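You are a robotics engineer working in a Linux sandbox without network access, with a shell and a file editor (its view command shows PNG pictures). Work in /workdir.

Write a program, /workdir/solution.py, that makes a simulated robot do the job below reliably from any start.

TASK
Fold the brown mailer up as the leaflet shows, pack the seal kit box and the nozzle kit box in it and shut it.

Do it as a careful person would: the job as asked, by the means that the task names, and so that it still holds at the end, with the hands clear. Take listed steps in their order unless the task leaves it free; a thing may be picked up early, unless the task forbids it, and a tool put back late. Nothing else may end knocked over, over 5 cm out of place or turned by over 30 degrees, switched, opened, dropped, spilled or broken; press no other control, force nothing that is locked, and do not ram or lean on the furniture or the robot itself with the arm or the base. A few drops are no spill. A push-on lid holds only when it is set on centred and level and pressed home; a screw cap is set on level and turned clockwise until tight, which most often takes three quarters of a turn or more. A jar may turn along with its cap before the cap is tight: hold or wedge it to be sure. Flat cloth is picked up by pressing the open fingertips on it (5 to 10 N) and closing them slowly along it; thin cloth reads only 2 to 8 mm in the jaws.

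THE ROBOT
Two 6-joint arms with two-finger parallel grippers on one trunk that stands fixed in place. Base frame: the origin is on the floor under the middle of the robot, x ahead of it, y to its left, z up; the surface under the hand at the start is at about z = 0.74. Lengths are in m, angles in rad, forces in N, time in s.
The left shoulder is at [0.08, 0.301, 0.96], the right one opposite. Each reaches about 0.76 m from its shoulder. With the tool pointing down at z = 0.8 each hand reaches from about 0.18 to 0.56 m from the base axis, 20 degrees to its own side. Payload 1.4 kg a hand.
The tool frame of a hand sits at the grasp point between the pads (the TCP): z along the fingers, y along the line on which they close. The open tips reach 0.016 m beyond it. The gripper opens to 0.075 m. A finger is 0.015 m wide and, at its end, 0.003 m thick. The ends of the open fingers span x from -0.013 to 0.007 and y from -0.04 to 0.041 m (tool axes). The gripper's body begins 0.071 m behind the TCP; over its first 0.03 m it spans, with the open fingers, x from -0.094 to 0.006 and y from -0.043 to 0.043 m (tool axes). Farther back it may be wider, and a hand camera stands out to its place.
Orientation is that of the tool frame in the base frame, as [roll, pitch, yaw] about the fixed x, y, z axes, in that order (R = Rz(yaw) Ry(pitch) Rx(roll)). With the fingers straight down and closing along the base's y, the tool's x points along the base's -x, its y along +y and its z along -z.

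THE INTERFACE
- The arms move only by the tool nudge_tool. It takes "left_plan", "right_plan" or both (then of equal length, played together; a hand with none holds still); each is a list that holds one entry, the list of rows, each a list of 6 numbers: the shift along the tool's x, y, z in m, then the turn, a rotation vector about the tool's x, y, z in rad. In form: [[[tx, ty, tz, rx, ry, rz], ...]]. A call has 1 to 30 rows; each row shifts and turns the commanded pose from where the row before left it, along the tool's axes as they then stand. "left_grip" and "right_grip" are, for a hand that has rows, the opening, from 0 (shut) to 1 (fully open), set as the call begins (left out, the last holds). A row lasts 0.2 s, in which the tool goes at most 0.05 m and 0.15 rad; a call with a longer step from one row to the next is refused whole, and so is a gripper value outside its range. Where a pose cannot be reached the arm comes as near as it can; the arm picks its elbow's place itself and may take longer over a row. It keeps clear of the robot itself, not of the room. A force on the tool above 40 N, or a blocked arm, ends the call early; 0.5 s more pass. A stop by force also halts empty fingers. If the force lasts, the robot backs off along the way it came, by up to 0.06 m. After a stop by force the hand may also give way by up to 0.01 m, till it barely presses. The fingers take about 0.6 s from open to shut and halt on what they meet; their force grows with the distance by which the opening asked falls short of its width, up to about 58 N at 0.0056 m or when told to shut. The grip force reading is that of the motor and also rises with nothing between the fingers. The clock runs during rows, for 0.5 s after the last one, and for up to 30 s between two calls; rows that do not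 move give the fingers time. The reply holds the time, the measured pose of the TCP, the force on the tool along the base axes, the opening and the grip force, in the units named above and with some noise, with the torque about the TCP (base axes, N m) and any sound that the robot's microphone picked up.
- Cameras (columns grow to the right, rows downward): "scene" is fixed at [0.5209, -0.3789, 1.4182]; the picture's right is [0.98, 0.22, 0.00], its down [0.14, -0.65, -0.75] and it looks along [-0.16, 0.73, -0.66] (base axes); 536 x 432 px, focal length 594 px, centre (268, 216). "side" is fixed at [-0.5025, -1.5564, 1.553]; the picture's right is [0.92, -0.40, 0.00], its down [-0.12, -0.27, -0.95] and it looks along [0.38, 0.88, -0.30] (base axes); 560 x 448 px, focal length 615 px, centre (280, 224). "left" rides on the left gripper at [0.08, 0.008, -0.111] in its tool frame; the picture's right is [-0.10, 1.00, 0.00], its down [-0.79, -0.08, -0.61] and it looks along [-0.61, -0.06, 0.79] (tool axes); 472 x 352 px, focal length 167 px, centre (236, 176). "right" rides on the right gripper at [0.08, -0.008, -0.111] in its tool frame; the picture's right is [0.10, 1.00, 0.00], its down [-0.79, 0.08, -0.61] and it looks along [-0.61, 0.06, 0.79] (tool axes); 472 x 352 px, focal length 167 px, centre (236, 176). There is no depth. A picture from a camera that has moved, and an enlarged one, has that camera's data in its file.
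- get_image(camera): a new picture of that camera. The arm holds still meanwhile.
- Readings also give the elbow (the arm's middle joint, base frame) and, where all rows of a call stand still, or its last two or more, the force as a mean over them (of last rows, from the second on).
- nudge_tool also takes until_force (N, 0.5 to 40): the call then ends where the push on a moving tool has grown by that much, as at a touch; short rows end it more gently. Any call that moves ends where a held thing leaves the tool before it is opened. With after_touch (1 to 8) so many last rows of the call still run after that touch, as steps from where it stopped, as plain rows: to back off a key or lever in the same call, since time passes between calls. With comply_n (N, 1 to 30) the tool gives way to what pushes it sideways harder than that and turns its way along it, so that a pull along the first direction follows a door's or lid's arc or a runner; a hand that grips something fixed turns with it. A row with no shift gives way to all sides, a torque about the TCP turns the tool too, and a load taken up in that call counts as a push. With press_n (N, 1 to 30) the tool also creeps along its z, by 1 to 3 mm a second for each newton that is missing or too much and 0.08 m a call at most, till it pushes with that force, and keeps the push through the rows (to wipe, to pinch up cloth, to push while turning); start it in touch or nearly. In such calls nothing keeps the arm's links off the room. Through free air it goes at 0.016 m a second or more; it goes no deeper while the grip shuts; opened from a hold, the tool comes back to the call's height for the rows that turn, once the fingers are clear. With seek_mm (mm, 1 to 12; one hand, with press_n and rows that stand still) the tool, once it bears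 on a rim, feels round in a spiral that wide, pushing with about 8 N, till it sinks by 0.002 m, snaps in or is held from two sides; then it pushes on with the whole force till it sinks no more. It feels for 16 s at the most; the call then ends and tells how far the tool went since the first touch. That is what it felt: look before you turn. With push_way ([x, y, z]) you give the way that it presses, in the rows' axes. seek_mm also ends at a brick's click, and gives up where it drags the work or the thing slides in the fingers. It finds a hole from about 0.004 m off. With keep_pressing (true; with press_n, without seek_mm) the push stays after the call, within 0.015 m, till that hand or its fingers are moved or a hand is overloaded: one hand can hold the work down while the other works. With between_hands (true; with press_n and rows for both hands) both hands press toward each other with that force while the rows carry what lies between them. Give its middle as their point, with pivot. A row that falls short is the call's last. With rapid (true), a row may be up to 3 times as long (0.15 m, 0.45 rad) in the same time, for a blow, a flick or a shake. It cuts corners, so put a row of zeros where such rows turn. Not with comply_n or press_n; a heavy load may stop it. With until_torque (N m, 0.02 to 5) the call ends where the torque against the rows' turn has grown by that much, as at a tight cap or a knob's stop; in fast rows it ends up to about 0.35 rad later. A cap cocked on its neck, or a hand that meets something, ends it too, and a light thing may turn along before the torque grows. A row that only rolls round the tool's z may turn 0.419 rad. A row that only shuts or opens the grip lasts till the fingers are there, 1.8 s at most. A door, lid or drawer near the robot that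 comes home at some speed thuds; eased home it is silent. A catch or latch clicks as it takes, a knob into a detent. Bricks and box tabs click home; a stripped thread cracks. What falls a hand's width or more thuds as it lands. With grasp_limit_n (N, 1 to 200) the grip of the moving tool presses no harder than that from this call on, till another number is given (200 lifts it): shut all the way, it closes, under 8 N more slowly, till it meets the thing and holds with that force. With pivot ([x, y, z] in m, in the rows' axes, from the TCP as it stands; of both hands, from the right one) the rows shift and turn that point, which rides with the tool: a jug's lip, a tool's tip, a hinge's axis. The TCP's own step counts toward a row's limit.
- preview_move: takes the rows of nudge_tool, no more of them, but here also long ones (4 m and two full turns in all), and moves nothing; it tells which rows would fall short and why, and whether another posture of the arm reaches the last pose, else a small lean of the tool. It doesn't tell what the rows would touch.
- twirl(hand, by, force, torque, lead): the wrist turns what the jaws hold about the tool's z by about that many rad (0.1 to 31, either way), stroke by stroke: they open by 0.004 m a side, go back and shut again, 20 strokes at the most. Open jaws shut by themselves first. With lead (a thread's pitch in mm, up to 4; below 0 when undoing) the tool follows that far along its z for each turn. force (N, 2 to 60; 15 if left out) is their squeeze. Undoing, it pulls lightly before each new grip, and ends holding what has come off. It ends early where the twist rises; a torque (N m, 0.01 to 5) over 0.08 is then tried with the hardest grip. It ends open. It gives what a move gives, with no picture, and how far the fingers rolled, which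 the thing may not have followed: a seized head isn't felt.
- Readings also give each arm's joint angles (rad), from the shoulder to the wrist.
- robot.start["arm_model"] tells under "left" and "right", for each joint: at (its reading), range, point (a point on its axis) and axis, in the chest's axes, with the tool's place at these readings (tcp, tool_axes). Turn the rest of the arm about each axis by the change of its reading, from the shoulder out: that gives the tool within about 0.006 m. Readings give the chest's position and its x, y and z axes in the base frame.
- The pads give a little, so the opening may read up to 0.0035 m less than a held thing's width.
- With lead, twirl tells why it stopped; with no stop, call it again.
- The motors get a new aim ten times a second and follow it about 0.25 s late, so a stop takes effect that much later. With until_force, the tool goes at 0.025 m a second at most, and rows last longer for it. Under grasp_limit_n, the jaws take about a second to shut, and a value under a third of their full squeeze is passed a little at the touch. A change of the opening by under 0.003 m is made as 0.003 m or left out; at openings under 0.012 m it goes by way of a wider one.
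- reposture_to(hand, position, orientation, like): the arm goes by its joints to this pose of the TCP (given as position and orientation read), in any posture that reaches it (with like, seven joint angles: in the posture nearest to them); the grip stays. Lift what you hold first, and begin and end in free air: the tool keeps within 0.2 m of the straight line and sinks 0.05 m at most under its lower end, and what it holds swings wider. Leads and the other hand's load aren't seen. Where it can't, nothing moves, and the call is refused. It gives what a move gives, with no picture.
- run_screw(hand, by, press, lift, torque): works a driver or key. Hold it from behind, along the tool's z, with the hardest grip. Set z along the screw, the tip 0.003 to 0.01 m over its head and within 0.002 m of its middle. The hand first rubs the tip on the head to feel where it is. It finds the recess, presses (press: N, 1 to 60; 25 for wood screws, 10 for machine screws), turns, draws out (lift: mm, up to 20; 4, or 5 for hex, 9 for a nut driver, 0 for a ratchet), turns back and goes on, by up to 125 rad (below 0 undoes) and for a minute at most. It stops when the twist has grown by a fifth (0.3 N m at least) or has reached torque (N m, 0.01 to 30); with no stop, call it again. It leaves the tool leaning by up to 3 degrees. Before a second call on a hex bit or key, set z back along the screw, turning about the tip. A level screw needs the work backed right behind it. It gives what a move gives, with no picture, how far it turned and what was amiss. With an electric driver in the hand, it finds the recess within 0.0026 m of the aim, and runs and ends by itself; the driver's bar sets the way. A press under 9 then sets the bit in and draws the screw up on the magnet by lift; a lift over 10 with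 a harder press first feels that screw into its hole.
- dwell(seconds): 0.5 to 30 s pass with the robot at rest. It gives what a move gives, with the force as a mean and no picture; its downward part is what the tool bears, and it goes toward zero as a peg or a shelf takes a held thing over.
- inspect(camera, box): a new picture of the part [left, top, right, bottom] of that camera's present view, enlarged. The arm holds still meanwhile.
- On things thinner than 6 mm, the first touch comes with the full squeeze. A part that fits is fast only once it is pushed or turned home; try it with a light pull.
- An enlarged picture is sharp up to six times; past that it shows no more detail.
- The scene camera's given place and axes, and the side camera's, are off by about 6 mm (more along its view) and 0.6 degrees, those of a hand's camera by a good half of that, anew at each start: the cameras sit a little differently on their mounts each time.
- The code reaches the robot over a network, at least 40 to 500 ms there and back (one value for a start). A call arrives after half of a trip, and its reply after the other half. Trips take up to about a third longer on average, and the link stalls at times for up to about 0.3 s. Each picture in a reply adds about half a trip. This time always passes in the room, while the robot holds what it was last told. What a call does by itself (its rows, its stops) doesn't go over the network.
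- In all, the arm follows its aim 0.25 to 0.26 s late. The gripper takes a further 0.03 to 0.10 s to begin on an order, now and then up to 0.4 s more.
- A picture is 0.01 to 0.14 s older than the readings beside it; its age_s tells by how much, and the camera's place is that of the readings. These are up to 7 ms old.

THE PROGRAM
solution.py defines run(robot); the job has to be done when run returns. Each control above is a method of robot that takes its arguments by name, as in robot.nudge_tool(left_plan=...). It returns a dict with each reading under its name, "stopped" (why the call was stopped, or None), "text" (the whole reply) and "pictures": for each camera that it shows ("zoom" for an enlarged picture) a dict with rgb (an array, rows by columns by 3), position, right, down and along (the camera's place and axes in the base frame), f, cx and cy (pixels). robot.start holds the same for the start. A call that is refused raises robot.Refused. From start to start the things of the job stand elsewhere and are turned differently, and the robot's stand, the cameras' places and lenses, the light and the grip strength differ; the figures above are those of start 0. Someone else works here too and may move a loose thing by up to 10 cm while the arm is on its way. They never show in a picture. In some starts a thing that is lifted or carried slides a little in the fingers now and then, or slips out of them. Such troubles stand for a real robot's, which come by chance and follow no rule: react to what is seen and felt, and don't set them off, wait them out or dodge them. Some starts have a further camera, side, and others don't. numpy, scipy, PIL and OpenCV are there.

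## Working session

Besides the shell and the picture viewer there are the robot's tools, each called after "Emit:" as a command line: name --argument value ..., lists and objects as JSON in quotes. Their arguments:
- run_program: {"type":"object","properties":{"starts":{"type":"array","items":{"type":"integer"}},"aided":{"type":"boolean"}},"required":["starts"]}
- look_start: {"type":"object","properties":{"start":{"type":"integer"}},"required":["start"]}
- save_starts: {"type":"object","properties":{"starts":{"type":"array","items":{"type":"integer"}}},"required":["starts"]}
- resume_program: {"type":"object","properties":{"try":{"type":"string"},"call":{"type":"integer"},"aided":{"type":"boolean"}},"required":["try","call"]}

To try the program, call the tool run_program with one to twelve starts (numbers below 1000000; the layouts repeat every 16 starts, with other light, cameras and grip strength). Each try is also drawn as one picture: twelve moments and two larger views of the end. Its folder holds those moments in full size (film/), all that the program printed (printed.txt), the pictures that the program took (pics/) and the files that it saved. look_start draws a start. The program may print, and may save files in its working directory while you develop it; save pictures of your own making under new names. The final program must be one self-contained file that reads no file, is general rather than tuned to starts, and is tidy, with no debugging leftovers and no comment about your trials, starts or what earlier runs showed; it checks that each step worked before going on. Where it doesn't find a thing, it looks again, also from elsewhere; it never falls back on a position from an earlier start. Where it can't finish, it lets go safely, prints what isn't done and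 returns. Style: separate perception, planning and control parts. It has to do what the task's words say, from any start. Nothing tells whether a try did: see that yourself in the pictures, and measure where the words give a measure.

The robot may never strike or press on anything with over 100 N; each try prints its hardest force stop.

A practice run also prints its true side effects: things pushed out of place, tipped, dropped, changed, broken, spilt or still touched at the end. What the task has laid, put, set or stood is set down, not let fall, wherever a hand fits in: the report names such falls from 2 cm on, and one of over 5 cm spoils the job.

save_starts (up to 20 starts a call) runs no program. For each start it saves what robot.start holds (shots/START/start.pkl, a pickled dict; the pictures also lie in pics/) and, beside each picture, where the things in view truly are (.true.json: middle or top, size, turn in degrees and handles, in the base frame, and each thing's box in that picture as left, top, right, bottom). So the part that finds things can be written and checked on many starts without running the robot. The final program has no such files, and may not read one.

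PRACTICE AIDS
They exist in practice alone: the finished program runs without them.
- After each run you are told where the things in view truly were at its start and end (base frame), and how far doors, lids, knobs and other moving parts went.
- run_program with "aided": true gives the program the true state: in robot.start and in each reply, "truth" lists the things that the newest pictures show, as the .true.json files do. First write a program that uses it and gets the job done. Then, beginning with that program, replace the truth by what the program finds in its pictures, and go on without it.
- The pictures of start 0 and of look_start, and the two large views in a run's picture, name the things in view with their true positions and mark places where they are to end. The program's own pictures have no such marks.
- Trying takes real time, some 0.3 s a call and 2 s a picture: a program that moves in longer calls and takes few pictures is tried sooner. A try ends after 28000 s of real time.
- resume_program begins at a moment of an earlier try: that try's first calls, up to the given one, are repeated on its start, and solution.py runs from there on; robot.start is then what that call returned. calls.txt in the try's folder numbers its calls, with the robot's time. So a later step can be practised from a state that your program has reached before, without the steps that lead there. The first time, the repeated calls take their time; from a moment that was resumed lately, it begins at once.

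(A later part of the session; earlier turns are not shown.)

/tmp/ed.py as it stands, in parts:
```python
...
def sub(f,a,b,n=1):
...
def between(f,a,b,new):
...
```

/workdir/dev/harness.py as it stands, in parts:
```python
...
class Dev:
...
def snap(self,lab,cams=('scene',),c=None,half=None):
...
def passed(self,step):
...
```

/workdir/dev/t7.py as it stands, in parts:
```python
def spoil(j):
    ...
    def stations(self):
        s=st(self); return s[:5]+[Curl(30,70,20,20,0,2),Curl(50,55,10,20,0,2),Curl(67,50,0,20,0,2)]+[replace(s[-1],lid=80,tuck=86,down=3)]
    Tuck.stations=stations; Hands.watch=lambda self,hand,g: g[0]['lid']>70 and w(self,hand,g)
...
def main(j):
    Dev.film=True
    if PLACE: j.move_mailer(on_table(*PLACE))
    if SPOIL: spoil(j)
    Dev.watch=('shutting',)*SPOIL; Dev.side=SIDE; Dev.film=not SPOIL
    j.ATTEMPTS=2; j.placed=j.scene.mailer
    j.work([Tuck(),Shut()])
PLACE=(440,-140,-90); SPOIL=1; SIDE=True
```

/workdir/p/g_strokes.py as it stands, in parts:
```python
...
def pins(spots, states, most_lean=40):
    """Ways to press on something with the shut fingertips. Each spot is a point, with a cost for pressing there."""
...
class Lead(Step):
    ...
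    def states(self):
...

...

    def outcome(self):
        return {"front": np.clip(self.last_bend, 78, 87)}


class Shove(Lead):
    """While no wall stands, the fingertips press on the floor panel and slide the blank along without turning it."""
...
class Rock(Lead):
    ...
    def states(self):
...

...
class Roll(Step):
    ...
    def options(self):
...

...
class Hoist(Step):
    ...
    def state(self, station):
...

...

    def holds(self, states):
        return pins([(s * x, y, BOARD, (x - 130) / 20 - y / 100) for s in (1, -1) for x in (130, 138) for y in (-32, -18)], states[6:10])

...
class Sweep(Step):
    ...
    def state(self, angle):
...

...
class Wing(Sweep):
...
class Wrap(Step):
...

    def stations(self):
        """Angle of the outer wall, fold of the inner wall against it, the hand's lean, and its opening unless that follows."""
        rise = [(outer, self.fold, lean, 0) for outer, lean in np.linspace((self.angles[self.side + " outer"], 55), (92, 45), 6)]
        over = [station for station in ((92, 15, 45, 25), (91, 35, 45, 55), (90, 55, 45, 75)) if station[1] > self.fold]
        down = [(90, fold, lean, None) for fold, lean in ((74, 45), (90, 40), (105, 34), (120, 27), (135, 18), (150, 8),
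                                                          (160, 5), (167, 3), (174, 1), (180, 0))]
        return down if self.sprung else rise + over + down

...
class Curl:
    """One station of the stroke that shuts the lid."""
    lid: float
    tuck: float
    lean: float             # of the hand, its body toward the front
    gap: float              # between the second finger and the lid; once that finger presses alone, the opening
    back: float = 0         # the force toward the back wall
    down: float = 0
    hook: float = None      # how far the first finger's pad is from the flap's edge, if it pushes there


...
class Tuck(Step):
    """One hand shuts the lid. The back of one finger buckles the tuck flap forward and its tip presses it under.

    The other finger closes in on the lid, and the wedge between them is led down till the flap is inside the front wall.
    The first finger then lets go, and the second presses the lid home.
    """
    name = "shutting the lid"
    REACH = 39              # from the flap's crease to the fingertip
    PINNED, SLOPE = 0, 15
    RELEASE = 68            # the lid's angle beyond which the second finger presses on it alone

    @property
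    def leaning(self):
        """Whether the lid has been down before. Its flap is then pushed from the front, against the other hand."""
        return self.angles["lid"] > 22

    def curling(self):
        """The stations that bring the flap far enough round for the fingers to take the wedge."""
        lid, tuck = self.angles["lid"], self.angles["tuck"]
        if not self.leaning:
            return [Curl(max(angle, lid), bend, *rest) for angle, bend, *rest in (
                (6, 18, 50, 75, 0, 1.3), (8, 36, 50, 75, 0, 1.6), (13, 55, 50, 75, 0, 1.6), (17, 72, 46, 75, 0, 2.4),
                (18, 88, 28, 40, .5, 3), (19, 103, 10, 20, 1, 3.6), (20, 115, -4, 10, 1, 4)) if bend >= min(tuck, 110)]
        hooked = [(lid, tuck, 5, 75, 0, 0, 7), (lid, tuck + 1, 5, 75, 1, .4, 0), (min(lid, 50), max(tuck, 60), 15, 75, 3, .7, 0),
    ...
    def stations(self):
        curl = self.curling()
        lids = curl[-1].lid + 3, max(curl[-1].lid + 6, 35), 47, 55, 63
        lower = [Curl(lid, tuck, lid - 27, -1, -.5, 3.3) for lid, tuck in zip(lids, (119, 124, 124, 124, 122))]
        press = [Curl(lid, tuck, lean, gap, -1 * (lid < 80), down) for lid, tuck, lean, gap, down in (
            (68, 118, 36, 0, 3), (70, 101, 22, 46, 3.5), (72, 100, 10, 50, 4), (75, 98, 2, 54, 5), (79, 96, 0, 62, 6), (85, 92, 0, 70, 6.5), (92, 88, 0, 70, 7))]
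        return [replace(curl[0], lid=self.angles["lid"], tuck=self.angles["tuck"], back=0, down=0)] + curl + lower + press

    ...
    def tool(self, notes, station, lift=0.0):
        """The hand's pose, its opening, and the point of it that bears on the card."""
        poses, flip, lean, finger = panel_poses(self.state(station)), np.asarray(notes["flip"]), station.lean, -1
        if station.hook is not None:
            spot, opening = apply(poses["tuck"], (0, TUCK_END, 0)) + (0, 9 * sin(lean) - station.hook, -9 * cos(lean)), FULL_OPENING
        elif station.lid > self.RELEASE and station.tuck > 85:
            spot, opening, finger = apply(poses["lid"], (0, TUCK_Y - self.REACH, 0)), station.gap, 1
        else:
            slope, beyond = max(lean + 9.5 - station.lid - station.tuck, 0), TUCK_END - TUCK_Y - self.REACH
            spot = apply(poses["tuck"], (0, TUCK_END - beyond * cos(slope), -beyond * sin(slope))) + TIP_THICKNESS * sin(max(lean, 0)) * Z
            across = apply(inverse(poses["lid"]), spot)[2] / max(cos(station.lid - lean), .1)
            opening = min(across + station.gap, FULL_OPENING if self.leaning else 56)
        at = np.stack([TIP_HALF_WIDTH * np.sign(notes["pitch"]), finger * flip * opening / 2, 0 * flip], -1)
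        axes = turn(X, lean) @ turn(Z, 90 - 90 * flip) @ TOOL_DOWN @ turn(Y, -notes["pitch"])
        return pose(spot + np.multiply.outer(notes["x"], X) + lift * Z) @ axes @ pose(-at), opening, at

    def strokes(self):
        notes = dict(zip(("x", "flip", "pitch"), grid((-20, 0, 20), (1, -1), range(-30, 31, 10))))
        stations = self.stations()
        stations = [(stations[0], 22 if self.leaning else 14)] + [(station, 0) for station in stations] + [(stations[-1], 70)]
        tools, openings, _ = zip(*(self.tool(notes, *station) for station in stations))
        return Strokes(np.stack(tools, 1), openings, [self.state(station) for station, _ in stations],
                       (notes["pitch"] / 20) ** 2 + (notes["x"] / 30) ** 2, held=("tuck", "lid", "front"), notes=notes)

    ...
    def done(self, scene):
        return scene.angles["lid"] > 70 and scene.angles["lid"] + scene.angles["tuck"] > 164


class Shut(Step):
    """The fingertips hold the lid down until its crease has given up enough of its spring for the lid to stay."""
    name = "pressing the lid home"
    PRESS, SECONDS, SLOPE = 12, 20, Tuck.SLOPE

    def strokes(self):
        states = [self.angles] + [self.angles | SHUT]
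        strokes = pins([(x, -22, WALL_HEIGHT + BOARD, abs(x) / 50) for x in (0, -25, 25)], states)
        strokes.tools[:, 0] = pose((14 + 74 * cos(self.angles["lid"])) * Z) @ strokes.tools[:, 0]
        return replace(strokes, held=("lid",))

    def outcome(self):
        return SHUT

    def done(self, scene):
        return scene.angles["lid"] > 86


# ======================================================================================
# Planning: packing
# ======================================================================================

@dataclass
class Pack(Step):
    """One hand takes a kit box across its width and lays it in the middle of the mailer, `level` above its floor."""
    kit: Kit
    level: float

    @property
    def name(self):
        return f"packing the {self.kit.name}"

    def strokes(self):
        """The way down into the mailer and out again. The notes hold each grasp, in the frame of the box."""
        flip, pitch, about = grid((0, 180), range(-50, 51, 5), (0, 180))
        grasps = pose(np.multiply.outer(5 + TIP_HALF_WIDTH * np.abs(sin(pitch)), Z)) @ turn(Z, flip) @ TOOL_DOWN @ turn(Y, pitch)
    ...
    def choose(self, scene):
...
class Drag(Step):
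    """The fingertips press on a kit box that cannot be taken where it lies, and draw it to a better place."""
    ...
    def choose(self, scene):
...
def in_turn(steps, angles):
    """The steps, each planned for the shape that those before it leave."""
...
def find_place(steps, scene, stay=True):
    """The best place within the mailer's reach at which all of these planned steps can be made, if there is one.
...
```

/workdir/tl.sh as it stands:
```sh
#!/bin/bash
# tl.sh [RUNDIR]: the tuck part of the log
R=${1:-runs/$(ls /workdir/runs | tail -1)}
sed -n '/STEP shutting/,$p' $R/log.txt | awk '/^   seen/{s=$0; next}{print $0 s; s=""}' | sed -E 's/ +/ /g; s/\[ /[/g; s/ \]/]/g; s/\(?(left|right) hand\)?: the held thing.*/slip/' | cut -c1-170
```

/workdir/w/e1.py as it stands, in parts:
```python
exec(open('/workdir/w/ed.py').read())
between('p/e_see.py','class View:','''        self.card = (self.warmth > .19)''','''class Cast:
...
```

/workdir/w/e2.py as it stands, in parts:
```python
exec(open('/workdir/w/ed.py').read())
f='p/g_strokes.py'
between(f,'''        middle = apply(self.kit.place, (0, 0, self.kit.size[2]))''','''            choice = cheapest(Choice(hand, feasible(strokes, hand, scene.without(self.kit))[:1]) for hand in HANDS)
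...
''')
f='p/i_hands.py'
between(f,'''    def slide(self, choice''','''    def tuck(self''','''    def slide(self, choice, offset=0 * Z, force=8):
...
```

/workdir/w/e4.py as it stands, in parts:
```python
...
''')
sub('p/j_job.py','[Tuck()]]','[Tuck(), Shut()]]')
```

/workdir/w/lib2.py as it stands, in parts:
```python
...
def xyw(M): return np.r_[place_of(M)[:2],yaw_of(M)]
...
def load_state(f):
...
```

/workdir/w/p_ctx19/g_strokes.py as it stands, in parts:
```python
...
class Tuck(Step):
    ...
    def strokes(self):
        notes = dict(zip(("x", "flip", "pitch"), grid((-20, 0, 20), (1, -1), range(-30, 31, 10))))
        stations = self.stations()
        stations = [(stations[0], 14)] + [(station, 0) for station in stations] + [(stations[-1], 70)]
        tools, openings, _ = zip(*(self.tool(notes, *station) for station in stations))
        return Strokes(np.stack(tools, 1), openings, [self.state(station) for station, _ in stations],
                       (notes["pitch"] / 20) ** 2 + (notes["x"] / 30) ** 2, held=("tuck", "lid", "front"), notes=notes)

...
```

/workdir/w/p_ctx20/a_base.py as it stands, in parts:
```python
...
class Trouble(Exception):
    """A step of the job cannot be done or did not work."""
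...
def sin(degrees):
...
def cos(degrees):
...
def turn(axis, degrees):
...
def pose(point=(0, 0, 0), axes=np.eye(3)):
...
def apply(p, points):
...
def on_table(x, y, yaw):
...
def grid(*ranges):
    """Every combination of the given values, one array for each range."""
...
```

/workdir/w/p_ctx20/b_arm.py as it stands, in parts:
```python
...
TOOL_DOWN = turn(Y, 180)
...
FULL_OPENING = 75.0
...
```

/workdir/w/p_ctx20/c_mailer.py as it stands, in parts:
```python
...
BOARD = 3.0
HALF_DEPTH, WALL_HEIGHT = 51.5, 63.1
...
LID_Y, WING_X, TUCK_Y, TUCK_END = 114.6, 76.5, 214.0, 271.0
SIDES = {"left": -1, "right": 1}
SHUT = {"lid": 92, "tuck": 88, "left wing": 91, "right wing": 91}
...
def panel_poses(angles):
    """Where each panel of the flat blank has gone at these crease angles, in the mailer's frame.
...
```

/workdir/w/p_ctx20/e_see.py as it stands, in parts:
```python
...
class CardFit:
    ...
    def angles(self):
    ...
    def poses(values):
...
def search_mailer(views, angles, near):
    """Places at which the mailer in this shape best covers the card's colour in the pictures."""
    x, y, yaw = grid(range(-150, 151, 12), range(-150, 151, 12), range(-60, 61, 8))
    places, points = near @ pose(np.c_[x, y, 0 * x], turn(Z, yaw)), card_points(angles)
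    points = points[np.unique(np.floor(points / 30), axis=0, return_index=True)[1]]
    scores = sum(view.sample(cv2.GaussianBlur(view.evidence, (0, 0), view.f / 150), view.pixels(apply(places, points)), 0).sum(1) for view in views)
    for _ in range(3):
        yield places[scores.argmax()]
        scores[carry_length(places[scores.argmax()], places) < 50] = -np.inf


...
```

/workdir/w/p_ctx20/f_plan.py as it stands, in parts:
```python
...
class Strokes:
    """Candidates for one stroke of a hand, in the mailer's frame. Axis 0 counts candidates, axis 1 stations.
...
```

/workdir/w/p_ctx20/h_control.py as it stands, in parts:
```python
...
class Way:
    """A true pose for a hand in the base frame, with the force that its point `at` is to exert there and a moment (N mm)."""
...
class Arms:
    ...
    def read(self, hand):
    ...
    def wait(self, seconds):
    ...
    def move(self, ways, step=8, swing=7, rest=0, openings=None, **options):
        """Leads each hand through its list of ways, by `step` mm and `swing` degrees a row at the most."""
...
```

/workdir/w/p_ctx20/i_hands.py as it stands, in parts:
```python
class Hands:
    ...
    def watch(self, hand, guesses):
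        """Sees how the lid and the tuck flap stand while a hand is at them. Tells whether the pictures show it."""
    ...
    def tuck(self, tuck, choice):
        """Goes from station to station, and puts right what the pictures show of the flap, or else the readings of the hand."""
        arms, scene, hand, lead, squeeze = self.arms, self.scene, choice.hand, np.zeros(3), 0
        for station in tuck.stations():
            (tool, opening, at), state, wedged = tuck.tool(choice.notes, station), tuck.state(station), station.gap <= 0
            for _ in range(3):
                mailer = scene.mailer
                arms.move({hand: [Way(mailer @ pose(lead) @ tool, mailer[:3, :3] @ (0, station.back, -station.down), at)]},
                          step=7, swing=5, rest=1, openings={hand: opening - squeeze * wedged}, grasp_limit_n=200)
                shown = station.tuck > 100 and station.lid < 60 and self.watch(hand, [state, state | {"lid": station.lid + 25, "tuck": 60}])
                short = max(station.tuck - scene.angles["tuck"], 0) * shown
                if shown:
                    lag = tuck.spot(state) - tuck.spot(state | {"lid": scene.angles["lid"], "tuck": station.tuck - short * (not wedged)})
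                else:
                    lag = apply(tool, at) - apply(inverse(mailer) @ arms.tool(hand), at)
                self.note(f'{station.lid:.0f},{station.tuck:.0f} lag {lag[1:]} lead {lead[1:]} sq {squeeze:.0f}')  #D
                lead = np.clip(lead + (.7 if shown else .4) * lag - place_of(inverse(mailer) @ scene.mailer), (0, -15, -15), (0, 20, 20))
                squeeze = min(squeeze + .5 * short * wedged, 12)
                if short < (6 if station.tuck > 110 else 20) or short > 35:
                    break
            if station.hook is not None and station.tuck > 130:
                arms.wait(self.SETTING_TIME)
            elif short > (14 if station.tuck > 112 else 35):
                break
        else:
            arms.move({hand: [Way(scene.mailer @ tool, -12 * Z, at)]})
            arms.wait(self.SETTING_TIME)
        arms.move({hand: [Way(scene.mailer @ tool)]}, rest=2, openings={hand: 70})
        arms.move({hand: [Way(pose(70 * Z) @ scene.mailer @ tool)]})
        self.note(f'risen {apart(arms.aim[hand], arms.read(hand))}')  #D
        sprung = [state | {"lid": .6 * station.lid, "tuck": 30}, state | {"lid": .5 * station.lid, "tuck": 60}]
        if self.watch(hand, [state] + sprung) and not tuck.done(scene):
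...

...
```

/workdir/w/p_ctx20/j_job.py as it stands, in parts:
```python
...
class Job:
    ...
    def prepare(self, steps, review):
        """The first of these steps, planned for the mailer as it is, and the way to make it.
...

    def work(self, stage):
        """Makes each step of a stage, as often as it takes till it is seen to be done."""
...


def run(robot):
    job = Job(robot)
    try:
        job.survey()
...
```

```bash
cd /workdir && python3 - <<'E'
exec(open('/workdir/w/ed.py').read())
g='p/g_strokes.py'
sub(g,'''    back: float = 0         # the force toward the back wall
    down: float = 0
    hook: float = None      # how far the first finger's pad is from the flap's edge, if it pushes there
''','''    back: float = 0         # the force toward the back wall
    down: float = 0
''')
between(g,'    PINNED, SLOPE = 0, 15\n','    def stations(self):\n        curl = self.curling()','''    RELEASE = 68            # the lid's angle beyond which the second finger presses on it alone
    SLOPE = 15

    def needs(self):
        return [Reopen("lid"), Wing("left wing"), Wing("right wing")]

''')
between(g,'        curl = self.curling()','        lids = curl[-1]','''        curl = [Curl(max(lid, self.angles["lid"]), tuck, *rest) for lid, tuck, *rest in (
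            (6, 18, 50, 75, 0, 1.3), (8, 36, 50, 75, 0, 1.6), (13, 55, 50, 75, 0, 1.6), (17, 72, 46, 75, 0, 2.4),
            (18, 88, 28, 40, .5, 3), (19, 103, 10, 20, 1, 3.6), (20, 115, -4, 10, 1, 4)) if tuck >= min(self.angles["tuck"], 110)]
''')
sub(g,'''        if station.hook is not None:
            spot, opening = apply(poses["tuck"], (0, TUCK_END, 0)) + (0, 9 * sin(lean) - station.hook, -9 * cos(lean)), FULL_OPENING
        elif station.lid > self.RELEASE and station.tuck > 85:''','''        if station.lid > self.RELEASE:''')
sub(g,"FULL_OPENING if self.leaning else 56)","56)")
sub(g,"[(stations[0], 22 if self.leaning else 14)]","[(stations[0], 14)]")
between(g,'''    def holds(self, states):
        """The other hand's fingertips stand behind the mailer."""''','''    def outcome(self):
        return SHUT

    def done(self, scene):
        return scene.angles["lid"] > 70''','')
sub(g,'''        return scene.angles["lid"] > 70 and scene.angles["lid"] + scene.angles["tuck"] > 164
''','''        return scene.angles["lid"] > 70 and scene.angles["lid"] + scene.angles["tuck"] > 164


class Reopen(Sweep):
    """A lid that leans forward with its flap outside is pushed back by the flap's edge, till it stands upright again."""
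    name = "opening the lid again"
    END, BEYOND, PINNED, SLOPE = -28, 0, 8, Tuck.SLOPE

    def tool(self, notes, angle, gap=0.0):
        edge = apply(panel_poses(self.state(angle))["tuck"], (0, TUCK_END, BOARD))
        overlap = 14 + 16 * sin(np.clip(angle + self.angles["tuck"], 0, 90))
        axes = turn(X, notes["lean"]) @ turn(Z, 90 - 90 * notes["flip"]) @ TOOL_DOWN @ turn(Y, notes["pitch"])
        return pose(edge - (5 + 2 * gap) * Y) @ axes @ pose(overlap * (1 - gap / 5) * Z)

    def force(self, notes, angle):
        return min((self.angles["lid"] - angle) / 40, 1) * Y

    def strokes(self):
        notes = dict(zip(("lean", "flip", "pitch"), grid((10, 20, 30, 40), (1, -1), range(-30, 31, 10))))
        stations = [(self.angles["lid"], 8)] + [(angle, 0) for angle in np.linspace(self.angles["lid"], self.END, 5)]
        return Strokes(np.stack([self.tool(notes, *station) for station in stations], 1), 0, [self.state(angle) for angle, _ in stations],
                       (notes["pitch"] / 30) ** 2 + (notes["lean"] / 25 - 1) ** 2, held=("tuck", "lid"), notes=notes)

    def holds(self, states):
        return pins([(84 * side, y, WALL_HEIGHT + BOARD, 0) for side in SIDES.values() for y in (-36, -24)], states[1::2])

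    def outcome(self):
        return {"lid": 5}

    def done(self, scene):
        return scene.angles["lid"] < 24 or Tuck().done(scene)
''')
sub(g,'''    PRESS, SECONDS, SLOPE = 12, 20, Tuck.SLOPE
''','''    PRESS, SECONDS, SLOPE = 12, 20, Tuck.SLOPE

    def needs(self):
        return [Tuck()]
''')
sub(g,'''        return f"packing the {self.kit.name}"
''','''        return f"packing the {self.kit.name}"

    def needs(self):
        return [Drag(self.kit)]
''')
f='p/f_plan.py'
sub(f,'''    def holds(self, states):
        """Candidates for the other hand, if''','''    def needs(self):
        """The steps that have to be made first if the scene does not show them done."""
        return []

    def holds(self, states):
        """Candidates for the other hand, if''')
h='p/i_hands.py'
sub(h,'''            if station.hook is not None and station.tuck > 130:
                arms.wait(self.SETTING_TIME)
            elif short > (14''','''            if short > (14''')
sub(h,'''self.watch(hand, [state, state | {"lid": station.lid + 25, "tuck": 60}])''','''self.watch(hand, [state, *slipped])''')
sub(h,'''            for _ in range(3):
                mailer = scene.mailer
                arms.move({hand: [Way(mailer @ pose(lead) @ tool, mailer[:3, :3] @ (0, station.back''','''            slipped = [state | {"lid": station.lid + 25, "tuck": 60}, state | {"tuck": 15}]
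            for _ in range(3):
                mailer = scene.mailer
                arms.move({hand: [Way(mailer @ pose(lead) @ tool, mailer[:3, :3] @ (0, station.back''')
sub(h,'''        sprung = [state | {"lid": .6 * station.lid, "tuck": 30}, state | {"lid": .5 * station.lid, "tuck": 60}]''','''        sprung = [state | {"lid": share * station.lid, "tuck": bend} for share, bend in ((.6, 5), (.6, 30), (.5, 60))]''')
j='p/j_job.py'
between(j,'    def work(self, stage):','\n\ndef run(robot):','''    def see_to(self, steps, review):
        """Makes the first of these steps, as often as it takes till it is seen to be done."""
        scene, step = self.scene, steps[0]
        made, scene.failures, self.arms.effort = step.SHOWS, [], 1.0
        for attempt in range(self.ATTEMPTS):
            if made and step.done(scene):
                return
            for earlier in step.needs():
                if not earlier.done(scene):
                    self.see_to([earlier], False)
                    review = True
            if made and step.done(scene):
                return
            (step, choice), review = self.prepare(steps, review or attempt % 3 == 2), False
            if choice:
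                made = self.attempt(step, choice) or step.SHOWS
        if not (made and step.done(scene)):
            raise Trouble(f"{step.name} did not work")

    def work(self, stage):
        for number, step in enumerate(stage):
            self.see_to(stage[number:], self.placed is None)
            self.to_do.pop(0)
            self.passed(step)  #D
        self.placed = None
''')
E
grep -n "placed" p/j_job.py; sed -n '/^def follow_lid/,/^def /p' p/e_see.py
```

```text
24:        self.placed, self.lies_flat = None, True        # where the mailer was put for the work in hand, and whether it lies well
248:        if choice and not review and carry_length(self.placed, self.scene.mailer) < 25:
256:        self.placed, self.lies_flat = self.scene.mailer, True
280:            self.see_to(stage[number:], self.placed is None)
283:        self.placed = None
def follow_lid(views, mailer, guesses):
    """Fits the lid and the tuck flap near the best of some guesses. A hand may hide much of them."""
    fits = [CardFit(views, mailer, angles, (10, 2), {"lid": 12, "tuck": 15}) for angles in guesses]
    for fit in fits:
        for index, most in ((0, 30), (1, 30), (0, 9), (1, 9), (3 + CREASES.index("lid"), 15), (3 + CREASES.index("tuck"), 18)):
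            fit.scan(index, fit.values[index] + most / 3 * vec(0, 1, -1, 2, -2, 3, -3), fit.overlap if index < 2 else fit.likeness)
        fit.expected = fit.values.copy()
        fit.refine((10, 7, 5, 4, 3, 3))
    return max(fits, key=lambda fit: fit.count * fit.agreement + 15 * (fit is fits[0]))


def search_mailer(views, angles, near):
```

```bash
cd /workdir && python3 - <<'E'
exec(open('/workdir/w/ed.py').read())
j='p/j_job.py'
between(j,'    def see_to(self, steps, review):','\n\ndef run(robot):','''    def see_to(self, steps):
        """Makes the first of these steps, as often as it takes till it is seen to be done."""
        scene, step = self.scene, steps[0]
        made, scene.failures, self.arms.effort = step.SHOWS, [], 1.0
        for attempt in itertools.count():
            if made and step.done(scene):
                return
            if attempt == self.ATTEMPTS:
                raise Trouble(f"{step.name} did not work")
            earlier = next((earlier for earlier in step.needs() if not earlier.done(scene)), None)
            if earlier:
                self.see_to([earlier])
                self.placed = None
                continue
            step, choice = self.prepare(steps, review=self.placed is None or attempt % 3 == 2)
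            if choice:
                made = self.attempt(step, choice) or step.SHOWS

    def work(self, stage):
        self.placed = None
        for number, step in enumerate(stage):
            self.see_to(stage[number:])
            self.to_do.pop(0)
            self.passed(step)  #D
''')
sub('dev/t7.py',"    j.ATTEMPTS=2; j.placed=j.scene.mailer\n    j.work([Tuck(),Shut()])","    j.ATTEMPTS=4; j.placed=j.scene.mailer\n    j.see_to([Tuck(),Shut()]); j.see_to([Shut()]); snap(j.hands,'end',('scene',))")
sub('dev/t7.py',"Dev.watch=('shutting',)*SPOIL; Dev.side=SIDE; Dev.film=not SPOIL","Dev.watch=('opening',); Dev.side=SIDE")
E
cat > w/ro.py <<'E'
exec(open('/workdir/w/lib2.py').read())
scene,kits,d=load_state('/workdir/runs/093_start86/22.st')
for M in (scene.mailer,on_table(440,-140,-90)):
  scene.mailer=M
  for lid,tuck in ((55,8),(56,31),(35,70),(45,0),(60,60)):
    scene.angles.update(lid=lid,tuck=tuck)
    s=Reopen('lid',angles=dict(scene.angles)); c=s.choose(scene)
    print(xyw(M),lid,tuck,len(s.options[0]),len(s.options[1]),c and (c.hand,round(c.cost,2),c.notes,c.among))
E
python3 w/ro.py && ./b.py t7 runs/093_start86/22.st
```

```text
[520.99 -55.2  -89.95] 55 8 56 255 ('right', 2.33, {'lean': 40.0, 'flip': -1.0, 'pitch': -10.0}, 8)
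[520.99 -55.2  -89.95] 56 31 56 261 ('right', 2.15, {'lean': 40.0, 'flip': -1.0, 'pitch': -10.0}, 11)
[520.99 -55.2  -89.95] 35 70 56 485 ('right', 2.13, {'lean': 30.0, 'flip': -1.0, 'pitch': -10.0}, 19)
[520.99 -55.2  -89.95] 45 0 56 310 ('right', 2.22, {'lean': 30.0, 'flip': 1.0, 'pitch': 20.0}, 8)
[520.99 -55.2  -89.95] 60 60 56 214 ('right', 2.2, {'lean': 40.0, 'flip': -1.0, 'pitch': -10.0}, 15)
[ 440. -140.  -90.] 55 8 56 255 ('right', 1.8, {'lean': 30.0, 'flip': -1.0, 'pitch': -10.0}, 32)
[ 440. -140.  -90.] 56 31 56 261 ('right', 1.77, {'lean': 30.0, 'flip': -1.0, 'pitch': -10.0}, 36)
[ 440. -140.  -90.] 35 70 56 485 ('right', 1.77, {'lean': 30.0, 'flip': -1.0, 'pitch': -10.0}, 38)
[ 440. -140.  -90.] 45 0 56 310 ('right', 1.68, {'lean': 20.0, 'flip': -1.0, 'pitch': -10.0}, 32)
[ 440. -140.  -90.] 60 60 56 214 ('right', 1.77, {'lean': 30.0, 'flip': -1.0, 'pitch': -10.0}, 38)
```

Emit:
resume_program --try "093_start86" --call 951 --aided true

```text
start 86: the program ran to its end; ended at 2378 s after 147 calls; force stops 0; side effects: none; picture: runs/100_start86/film.png
truly, at the start (base frame, m): brown mailer middle [0.46, -0.192, 0.741], turned -107.0 degrees; seal kit box middle [0.728, -0.09, 0.75], turned 170.0 degrees; brown mailer inside top [0.464, -0.193, 0.743], turned -107.0 degrees; nozzle kit box middle [0.366, -0.459, 0.75], turned 64.0 degrees; brown mailer left front ear middle [0.413, -0.066, 0.741], turned to -0.0 degrees (shut 90.0, open 0.0); port cap middle [0.212, -0.456, 0.751], turned -135.0 degrees; brown mailer front wall middle [0.381, -0.168, 0.741], turned to 0.0 degrees (shut 90.0, open 0.0); brown mailer right front ear middle [0.351, -0.272, 0.741], turned to -0.0 degrees (shut 90.0, open 0.0); brown mailer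 right inner wall middle [0.406, -0.373, 0.741], turned to -0.0 degrees (shut 90.0, open 0.0); brown mailer right wall top middle [0.416, -0.34, 0.741], turned to -0.0 degrees (shut 90.0, open 0.0); inlet valve middle [0.253, -0.511, 0.753], turned -135.0 degrees; brown mailer right outer wall middle [0.426, -0.307, 0.741], turned to -0.0 degrees (shut 90.0, open 0.0); brown mailer left outer wall middle [0.495, -0.077, 0.741], turned to -0.0 degrees (shut 90.0, open 0.0); brown mailer left wall top middle [0.505, -0.044, 0.741], turned to -0.0 degrees (shut 90.0, open 0.0); brown mailer left inner wall middle [0.514, -0.011, 0.741], turned to -0.0 degrees (shut 90.0, open 0.0); port cap middle [0.168, -0.5, 0.751], turned -135.0 degrees
truly, at the end (base frame, m): brown mailer middle [0.404, -0.125, 0.741], turned -83.0 degrees; seal kit box middle [0.401, -0.132, 0.753], turned -82.0 degrees; brown mailer inside top [0.408, -0.125, 0.743], turned -83.0 degrees; nozzle kit box middle [0.398, -0.128, 0.773], turned 98.0 degrees; inlet valve middle [0.253, -0.511, 0.753], turned -135.0 degrees; inlet valve middle [0.295, -0.554, 0.753], turned -110.0 degrees; port cap middle [0.212, -0.456, 0.751], turned -135.0 degrees; port cap middle [0.168, -0.5, 0.751], turned -135.0 degrees; inlet valve middle [0.338, -0.596, 0.753], turned -85.0 degrees; port cap middle [0.124, -0.544, 0.751], turned -135.0 degrees; port cap middle [0.08, -0.588, 0.751], turned -135.0 degrees; leaflet middle [0.411, -0.804, 0.873], turned -135.0 degrees; brown mailer left wall top middle [0.395, -0.041, 0.805], turned to 84.5 degrees (shut 90.0, open 0.0); brown mailer right wall top middle [0.414, -0.21, 0.804], turned to 93.0 degrees (shut 90.0, open 0.0); brown mailer right outer wall middle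 [0.414, -0.213, 0.773], turned to 89.6 degrees (shut 90.0, open 0.0); brown mailer left outer wall middle [0.394, -0.037, 0.773], turned to 89.6 degrees (shut 90.0, open 0.0)
truly, parts that move: brown mailer left front ear turns from 90 (shut) to 0 (open) degrees: -0 at the start, -0 to 89.6 on the way, 89.5 at the end; brown mailer front wall turns from 90 (shut) to 0 (open) degrees: 0 at the start, 0 to 89.7 on the way, 89.7 at the end; brown mailer right front ear turns from 90 (shut) to 0 (open) degrees: -0 at the start, -0 to 89.5 on the way, 89.5 at the end; brown mailer right inner wall turns from 90 (shut) to 0 (open) degrees: -0 at the start, -0 to 86.4 on the way, 86.4 at the end; brown mailer right wall top turns from 90 (shut) to 0 (open) degrees: -0 at the start, -0 to 93.8 on the way, 93 at the end; brown mailer right outer wall turns from 90 (shut) to 0 (open) degrees: -0 at the start, -0 to 89.6 on the way, 89.6 at the end; brown mailer left outer wall turns from 90 (shut) to 0 (open) degrees: -0 at the start, -0 to 89.8 on the way, 89.6 at the end; brown mailer left wall top turns from 90 (shut) to 0 (open) degrees: -0 at the start, -0 to 85.2 on the way, 84.5 at the end
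shutting the lid: the tuck flap has not gone in
```

```bash
cd /workdir && ./tl.sh | tail -n +11
```

```text
 [988] risen (4.923730198894785, 0.25475641633956125) R err[1.6 0.2 -4.6] w69.9 
TROUBLE the tuck flap has not gone in seen 57,6 ag=0.98/337/0.9 dy=-1 true 56,7 r51 r2[-8.4 -31.4]
 [991] trouble R err[1.6 0.2 -4.6] w69.9 dM=[-1.4 1.6 -0.2] lid=56 tuck=7 lt=85 li=94 rt=94 ri=86
 look72 [999] t=97 ag=0.96/715 dM=[-0.7 0.5 -0.2] lid=55 tuck=8 rw=91 ERR [0.7 -1.1 -0.1] lt+5 li-4 rt-4
STEP opening the lid again right 1.8 lean=30.0 flip=-1.0 pitch=-10.0
 [1012] held L err[-3.1 0.8 -3.7] w0.0 R err[0.5 3.8 5.3] w0.0 dM=[-0.6 1.2 -0.1] lid=-22 tuck=-11 lt=85 li=94 rt=94 ri=86
 look73 [1022] t=161 ag=0.93/778 dM=[-0.1 1.2 0.1] lid=-7 tuck=-4 ERR [0.7 0.1 0.] lt+5 li-4 rt-4
 places 3301 2383 tried 1 rough 0.02 best 0.47 shutting the lid
MOVE [444.9 -133.3 -88.7] [444.9 -133.3 -88.7]
STEP shutting the lid right 0.2 x=0.0 flip=-1.0 pitch=0.0
 [1029] -7,-4 lag [0.4 -3.1] lead [0. 0.] sq 0 R err[0.8 -0.4 3.1] w38.0 
 [1030] 6,18 lag [-5.8 -4.5] lead [0.2 -1.2] sq 0 R err[-0.6 5.1 6.1] w55.9 
 [1031] 8,36 lag [-3.4 -7.9] lead [-2.1 -3.] sq 0 R err[0.8 4.9 11.4] w55.9 
 [1032] 13,55 lag [6.1 10.8] lead [-3.5 -6.2] sq 0 R err[2.3 -2. -5.1] w55.9 
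 [1033] 17,72 lag [4.8 4.1] lead [-1.1 -1.9] sq 0 R err[1.9 -3.4 -2.4] w55.9 
 [1034] 18,88 lag [0.1 2.2] lead [0.8 -0.2] sq 0 R err[1.7 -0.9 -2.1] w55.9 
 [1037] 19,103 lag [25.2 -29.2] lead [0.9 0.7] sq 0 R err[-0.1 5. -0.1] w56.1 seen 40,6 ag=0.96/374/0.8 dy=-2 true 39,9 r-4 r2[-30.3 -49.7]
 [1039] risen (3.7213872531176286, 0.8858765975249033) R err[1.2 3.4 -0.8] w69.9 
 look76 [1046] t=206 ag=0.95/820 dM=[0.4 -6. -0.9] lid=7 tuck=9 ERR [0.8 -0.6 0.1] lt+5 li-4 seen 22,-9 ag=0.88/272/1.3 dy=-10 true 17,9 r56 r2[45.7 -55.2]
 places 3302 2349 tried 1 rough 0.02 best 0.39 shutting the lid
MOVE [437.1 -134.5 -89.4] [437.1 -134.5 -89.4]
STEP shutting the lid right 0.1 x=0.0 flip=-1.0 pitch=0.0
 [1054] 7,9 lag [1. -4.1] lead [0. 0.] sq 0 R err[0.2 -1. 4.1] w56.1 
 [1055] 7,18 lag [-3.8 -3.8] lead [0.4 -1.6] sq 0 R err[-0.7 3.3 5.6] w55.9 
 [1056] 8,36 lag [-0.2 -0.8] lead [-1.1 -3.2] sq 0 R err[0.4 1.2 4.2] w55.9 
 [1057] 13,55 lag [3.8 8.3] lead [-1.2 -3.5] sq 0 R err[1. -2. -5.3] w55.9 
 [1058] 17,72 lag [2.8 1.5] lead [0.3 -0.2] sq 0 R err[1.7 -2.8 -1.6] w55.9 
 [1059] 18,88 lag [-0. 0.9] lead [1.4 0.4] sq 0 R err[0.6 -1.2 -1.5] w55.9 
 [1062] 19,103 lag [25.6 -28.9] lead [1.4 0.8] sq 0 R err[-1.3 5.2 -1.] w55.9 seen 40,7 ag=0.96/371/0.8 dy=-1 true 39,9 r-4 r2[-31. -49.]
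 [1064] risen (3.151117047492563, 0.44334934149531446) R err[-0.9 2.8 -0.9] w69.9 
 look79 [1071] t=252 ag=0.95/779 dM=[-0.3 -6.4 1.3] ERR [0.9 -1.1 0.2] lt+5 li-5 seen 22,-8 ag=0.84/262/1.5 dy=-10 true 17,9 r57 r2[45.7 -54.2]
STEP shutting the lid right 0.0 x=0.0 flip=-1.0 pitch=0.0
 [1078] 6,11 lag [-0.4 -4.6] lead [0. 0.] sq 0 R err[0.1 0.5 4.6] w56.1 
 [1079] 6,18 lag [-2.5 -2.9] lead [-0.2 -1.8] sq 0 R err[-0.1 2.5 4.9] w55.9 
 [1080] 8,36 lag [-1.6 -3.9] lead [-1.2 -3.] sq 0 R err[-0.2 2.5 7.1] w55.9 
 [1081] 13,55 lag [3.7 8.8] lead [-1.8 -4.6] sq 0 R err[0.3 -1.3 -4.8] w55.9 
 [1082] 17,72 lag [3.7 3.3] lead [-0.3 -1.1] sq 0 R err[0.9 -3.1 -2.6] w55.9 
 [1083] 18,88 lag [-0.7 0.1] lead [1.2 0.3] sq 0 R err[0.1 -0.4 -0.5] w55.9 
 [1086] 19,103 lag [25.2 -29.2] lead [0.9 0.3] sq 0 R err[-2.1 6. -0.3] w56.1 seen 40,9 ag=0.95/334/0.8 dy=-0 true 39,9 r-4 r2[-30.7 -49.3]
 [1088] risen (3.0184252056231693, 0.3584232884840836) R err[-0.9 2.8 -0.4] w69.9 
 look82 [1095] t=296 ag=0.85/691 dM=[1.2 -21.7 3.2] tuck=15 ERR [0.5 -0.8 0.4] lt+6 seen 17,10 ag=0.88/297/0.8 dy=-23 true 16,9 r52 r2[43.8 -63.1]
 look83 [1098] t=300 ag=0.85/693 dM=[0.1 -0.2 -0.] ERR [0.6 -1. 0.3] lt+6
ABORT shutting the lid did not work
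took 299.95
```

```bash
cd /workdir && cat > w/tl.py <<'E'
exec(open('/workdir/w/lib2.py').read())
import glob
fs=sorted(glob.glob('/workdir/runs/09[13]_start*/22.st'))
for f in fs:
    scene,kits,d=load_state(f); print(f[-18:],xyw(scene.mailer),{k:round(scene.angles[k]) for k in ('lid','tuck','left wing','right wing')})
orig=Tuck.stations
for lean in (50,60,68):
    def st(self):
        s=orig(self); return [replace(c,lean=lean) if c.lean>=46 and c.lid<30 else c for c in s]
    Tuck.stations=st
    for f in fs[::3]:
        scene,kits,d=load_state(f); steps=in_turn([Tuck(),Shut()],dict(scene.angles))
        p=find_place(steps,scene,True); c=p is not None and steps[0].choose(replace(scene,mailer=p))
        print(lean,f[-18:],p is not None and xyw(p),c and (c.hand,round(c.cost,2),c.notes,c.among))
E
python3 w/tl.py | grep -v places
```

```text
/091_start64/22.st [365.73 131.93 -77.51] {'lid': 3, 'tuck': -6, 'left wing': 95, 'right wing': 94}
/091_start65/22.st [404.42  16.66  60.13] {'lid': 0, 'tuck': 3, 'left wing': 101, 'right wing': 89}
/091_start66/22.st [362.23 127.83 -76.74] {'lid': 3, 'tuck': 1, 'left wing': 90, 'right wing': 97}
/091_start70/22.st [ 382.11 -137.36 -130.47] {'lid': 1, 'tuck': -6, 'left wing': 96, 'right wing': 95}
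/091_start72/22.st [337.96 -20.46 -68.24] {'lid': 2, 'tuck': -6, 'left wing': 93, 'right wing': 97}
/091_start75/22.st [ 362.32 -136.92  -60.21] {'lid': 3, 'tuck': -7, 'left wing': 99, 'right wing': 95}
/093_start71/22.st [ 379.94 -138.29  -59.45] {'lid': 0, 'tuck': -6, 'left wing': 95, 'right wing': 93}
/093_start74/22.st [293.09 -88.09 -81.79] {'lid': 2, 'tuck': 1, 'left wing': 90, 'right wing': 91}
/093_start76/22.st [348.73 -29.42 -80.14] {'lid': 5, 'tuck': -5, 'left wing': 95, 'right wing': 93}
/093_start82/22.st [341.78   1.97 -79.63] {'lid': 5, 'tuck': -3, 'left wing': 97, 'right wing': 96}
/093_start83/22.st [320.51 -63.12 -79.92] {'lid': -1, 'tuck': -2, 'left wing': 93, 'right wing': 100}
/093_start86/22.st [520.99 -55.2  -89.95] {'lid': 4, 'tuck': -2, 'left wing': 98, 'right wing': 92}
/093_start89/22.st [343.89 -85.19 -70.56] {'lid': 4, 'tuck': -7, 'left wing': 93, 'right wing': 95}
/093_start93/22.st [ 388.69  -41.62 -118.11] {'lid': 1, 'tuck': -4, 'left wing': 90, 'right wing': 100}
/093_start95/22.st [ 325.25 -164.59 -101.58] {'lid': 2, 'tuck': -2, 'left wing': 92, 'right wing': 95}
50 /091_start64/22.st [365.73 131.93 -77.51] ('left', 0.0, {'x': 0.0, 'flip': 1.0, 'pitch': 0.0}, 16)
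50 /091_start70/22.st [ 382.11 -137.36 -130.47] ('right', 0.0, {'x': 0.0, 'flip': -1.0, 'pitch': 0.0}, 15)
50 /093_start71/22.st [ 379.94 -138.29  -59.45] ('right', 0.0, {'x': 0.0, 'flip': -1.0, 'pitch': 0.0}, 42)
50 /093_start82/22.st [341.78   1.97 -79.63] ('left', 0.09, {'x': 0.0, 'flip': 1.0, 'pitch': 0.0}, 12)
50 /093_start89/22.st [343.89 -85.19 -70.56] ('right', 0.0, {'x': 0.0, 'flip': -1.0, 'pitch': 0.0}, 34)
60 /091_start64/22.st [365.73 131.93 -77.51] ('left', 0.0, {'x': 0.0, 'flip': 1.0, 'pitch': 0.0}, 16)
60 /091_start70/22.st [ 382.11 -137.36 -130.47] ('right', 0.0, {'x': 0.0, 'flip': -1.0, 'pitch': 0.0}, 14)
60 /093_start71/22.st [ 379.94 -138.29  -59.45] ('right', 0.0, {'x': 0.0, 'flip': 1.0, 'pitch': 0.0}, 42)
60 /093_start82/22.st [341.78   1.97 -79.63] ('left', 0.09, {'x': 0.0, 'flip': 1.0, 'pitch': 0.0}, 12)
60 /093_start89/22.st [343.89 -85.19 -70.56] ('right', 0.0, {'x': 0.0, 'flip': -1.0, 'pitch': 0.0}, 34)
68 /091_start64/22.st [365.73 131.93 -77.51] ('left', 0.0, {'x': 0.0, 'flip': 1.0, 'pitch': 0.0}, 16)
68 /091_start70/22.st [ 382.11 -137.36 -130.47] ('right', 0.0, {'x': 0.0, 'flip': -1.0, 'pitch': 0.0}, 12)
68 /093_start71/22.st [ 379.94 -138.29  -59.45] ('right', 0.31, {'x': 0.0, 'flip': 1.0, 'pitch': 0.0}, 42)
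68 /093_start82/22.st [341.78   1.97 -79.63] ('left', 0.09, {'x': 0.0, 'flip': 1.0, 'pitch': 0.0}, 12)
68 /093_start89/22.st [343.89 -85.19 -70.56] ('right', 0.0, {'x': 0.0, 'flip': -1.0, 'pitch': 0.0}, 33)
```

```bash
cd /workdir && python3 - <<'E'
exec(open('/workdir/w/ed.py').read())
g='p/g_strokes.py'
between(g,'        curl = [Curl(max(lid','        lids = curl[-1]','''        curl = [Curl(*station) for station in (
            (20, 6, 55, 75, -.3, .5), (18, 25, 75, 75, .6, 2.4), (12, 45, 75, 75, .8, 2.2), (10, 62, 75, 75, .9, 2.1), (12, 76, 62, 75, .9, 2.4),
            (16, 90, 36, 40, .9, 3), (19, 103, 12, 20, 1, 3.6), (20, 115, -4, 10, 1, 4)) if station[1] >= min(self.angles["tuck"], 110)]
''')
between(g,'        lids = curl[-1]','        press = [Curl','''        lower = [Curl(lid, tuck, lid - 27, -1, -.5, 3.3) for lid, tuck in ((23, 119), (35, 124), (47, 124), (55, 124), (63, 122))]
''')
sub('dev/t7.py',"Dev.watch=('opening',)","Dev.watch=('shutting',)")
sub('dev/t7.py',"s[:5]+[Curl(30,70","s[:4]+[Curl(30,70")
sub('w/tl.py',"for lean in (50,60,68):","for lean in (75,):")
sub('w/tl.py',"    Tuck.stations=st\n","")
sub('w/tl.py',"fs[::3]","fs[::2]")
E
python3 w/tl.py | grep -v places | tail -8; ./b.py t7 runs/093_start86/22.st
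```

```text
75 /091_start64/22.st [365.73 131.93 -77.51] ('left', 0.0, {'x': 0.0, 'flip': 1.0, 'pitch': 0.0}, 16)
75 /091_start66/22.st [362.23 127.83 -76.74] ('left', 0.0, {'x': 0.0, 'flip': 1.0, 'pitch': 0.0}, 16)
75 /091_start72/22.st [337.96 -20.46 -68.24] ('right', 0.01, {'x': 0.0, 'flip': -1.0, 'pitch': 0.0}, 27)
75 /093_start71/22.st [ 379.94 -138.29  -59.45] ('right', 0.37, {'x': 0.0, 'flip': 1.0, 'pitch': -10.0}, 42)
75 /093_start76/22.st [348.73 -29.42 -80.14] ('right', 0.02, {'x': 0.0, 'flip': -1.0, 'pitch': 0.0}, 17)
75 /093_start83/22.st [320.51 -63.12 -79.92] ('right', 0.03, {'x': 0.0, 'flip': -1.0, 'pitch': 0.0}, 17)
75 /093_start89/22.st [343.89 -85.19 -70.56] ('right', 0.02, {'x': 0.0, 'flip': -1.0, 'pitch': 0.0}, 28)
75 /093_start95/22.st [ 325.25 -164.59 -101.58] ('right', 0.0, {'x': 0.0, 'flip': -1.0, 'pitch': 0.0}, 14)
```

Emit:
resume_program --try "093_start86" --call 951 --aided true

```text
start 86: the program ran to its end; ended at 2516 s after 260 calls; force stops 0; side effects: none; picture: runs/101_start86/film.png
truly, at the start (base frame, m): brown mailer middle [0.46, -0.192, 0.741], turned -107.0 degrees; seal kit box middle [0.728, -0.09, 0.75], turned 170.0 degrees; brown mailer inside top [0.464, -0.193, 0.743], turned -107.0 degrees; nozzle kit box middle [0.366, -0.459, 0.75], turned 64.0 degrees; brown mailer left front ear middle [0.413, -0.066, 0.741], turned to -0.0 degrees (shut 90.0, open 0.0); port cap middle [0.212, -0.456, 0.751], turned -135.0 degrees; brown mailer front wall middle [0.381, -0.168, 0.741], turned to 0.0 degrees (shut 90.0, open 0.0); brown mailer right front ear middle [0.351, -0.272, 0.741], turned to -0.0 degrees (shut 90.0, open 0.0); brown mailer right inner wall middle [0.406, -0.373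, 0.741], turned to -0.0 degrees (shut 90.0, open 0.0); brown mailer right wall top middle [0.416, -0.34, 0.741], turned to -0.0 degrees (shut 90.0, open 0.0); inlet valve middle [0.253, -0.511, 0.753], turned -135.0 degrees; brown mailer right outer wall middle [0.426, -0.307, 0.741], turned to -0.0 degrees (shut 90.0, open 0.0); brown mailer left outer wall middle [0.495, -0.077, 0.741], turned to -0.0 degrees (shut 90.0, open 0.0); brown mailer left wall top middle [0.505, -0.044, 0.741], turned to -0.0 degrees (shut 90.0, open 0.0); brown mailer left inner wall middle [0.514, -0.011, 0.741], turned to -0.0 degrees (shut 90.0, open 0.0); port cap middle [0.168, -0.5, 0.751], turned -135.0 degrees
truly, at the end (base frame, m): brown mailer inside top [0.599, -0.117, 0.797], turned -84.0 degrees; nozzle kit box middle [0.569, -0.122, 0.764], turned 96.0 degrees; inlet valve middle [0.338, -0.596, 0.753], turned -85.0 degrees; inlet valve middle [0.295, -0.554, 0.753], turned -110.0 degrees; brown mailer left wall top middle [0.529, -0.038, 0.793], turned to 84.1 degrees (shut 90.0, open 0.0); brown mailer left lid wing middle [0.502, -0.052, 0.798], turned to 97.0 degrees (shut 90.0, open 0.0); inlet valve middle [0.253, -0.511, 0.753], turned -135.0 degrees; brown mailer left outer wall middle [0.56, -0.032, 0.793], turned to 89.6 degrees (shut 90.0, open 0.0); brown mailer left inner wall middle [0.56, -0.039, 0.793], turned to 95.2 degrees (shut 90.0, open 0.0); brown mailer right lid wing middle [0.518, -0.202, 0.798], turned to 92.0 degrees (shut 90.0, open 0.0); port cap middle [0.212, -0.456, 0.751], turned -135.0 degrees; brown mailer right wall top middle [0.547, -0.208, 0.793], turned to 92.5 degrees (shut 90.0, open 0.0); leaflet middle [0.766, -0.425, 0.873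], turned -133.0 degrees; brown mailer right outer wall middle [0.579, -0.208, 0.793], turned to 89.6 degrees (shut 90.0, open 0.0); leaflet middle [0.411, -0.804, 0.873], turned -135.0 degrees; brown mailer lid middle [0.497, -0.127, 0.817], turned to 32.5 degrees (shut 90.0, open 0.0)
truly, parts that move: brown mailer left front ear turns from 90 (shut) to 0 (open) degrees: -0 at the start, -0 to 89.7 on the way, 89.4 at the end; brown mailer front wall turns from 90 (shut) to 0 (open) degrees: 0 at the start, 0 to 89.6 on the way, 89.5 at the end; brown mailer right front ear turns from 90 (shut) to 0 (open) degrees: -0 at the start, -0 to 89.5 on the way, 89.5 at the end; brown mailer right inner wall turns from 90 (shut) to 0 (open) degrees: -0 at the start, -0 to 86.9 on the way, 86.9 at the end; brown mailer right wall top turns from 90 (shut) to 0 (open) degrees: -0 at the start, -0 to 93.8 on the way, 92.5 at the end; brown mailer right outer wall turns from 90 (shut) to 0 (open) degrees: -0 at the start, -0 to 89.6 on the way, 89.6 at the end; brown mailer left outer wall turns from 90 (shut) to 0 (open) degrees: -0 at the start, -0 to 90.4 on the way, 89.6 at the end; brown mailer left wall top turns from 90 (shut) to 0 (open) degrees: -0 at the start, -0 to 85.2 on the way, 84.1 at the end
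shutting the lid: the tuck flap has not gone in
shutting the lid: the tuck flap has not gone in
```

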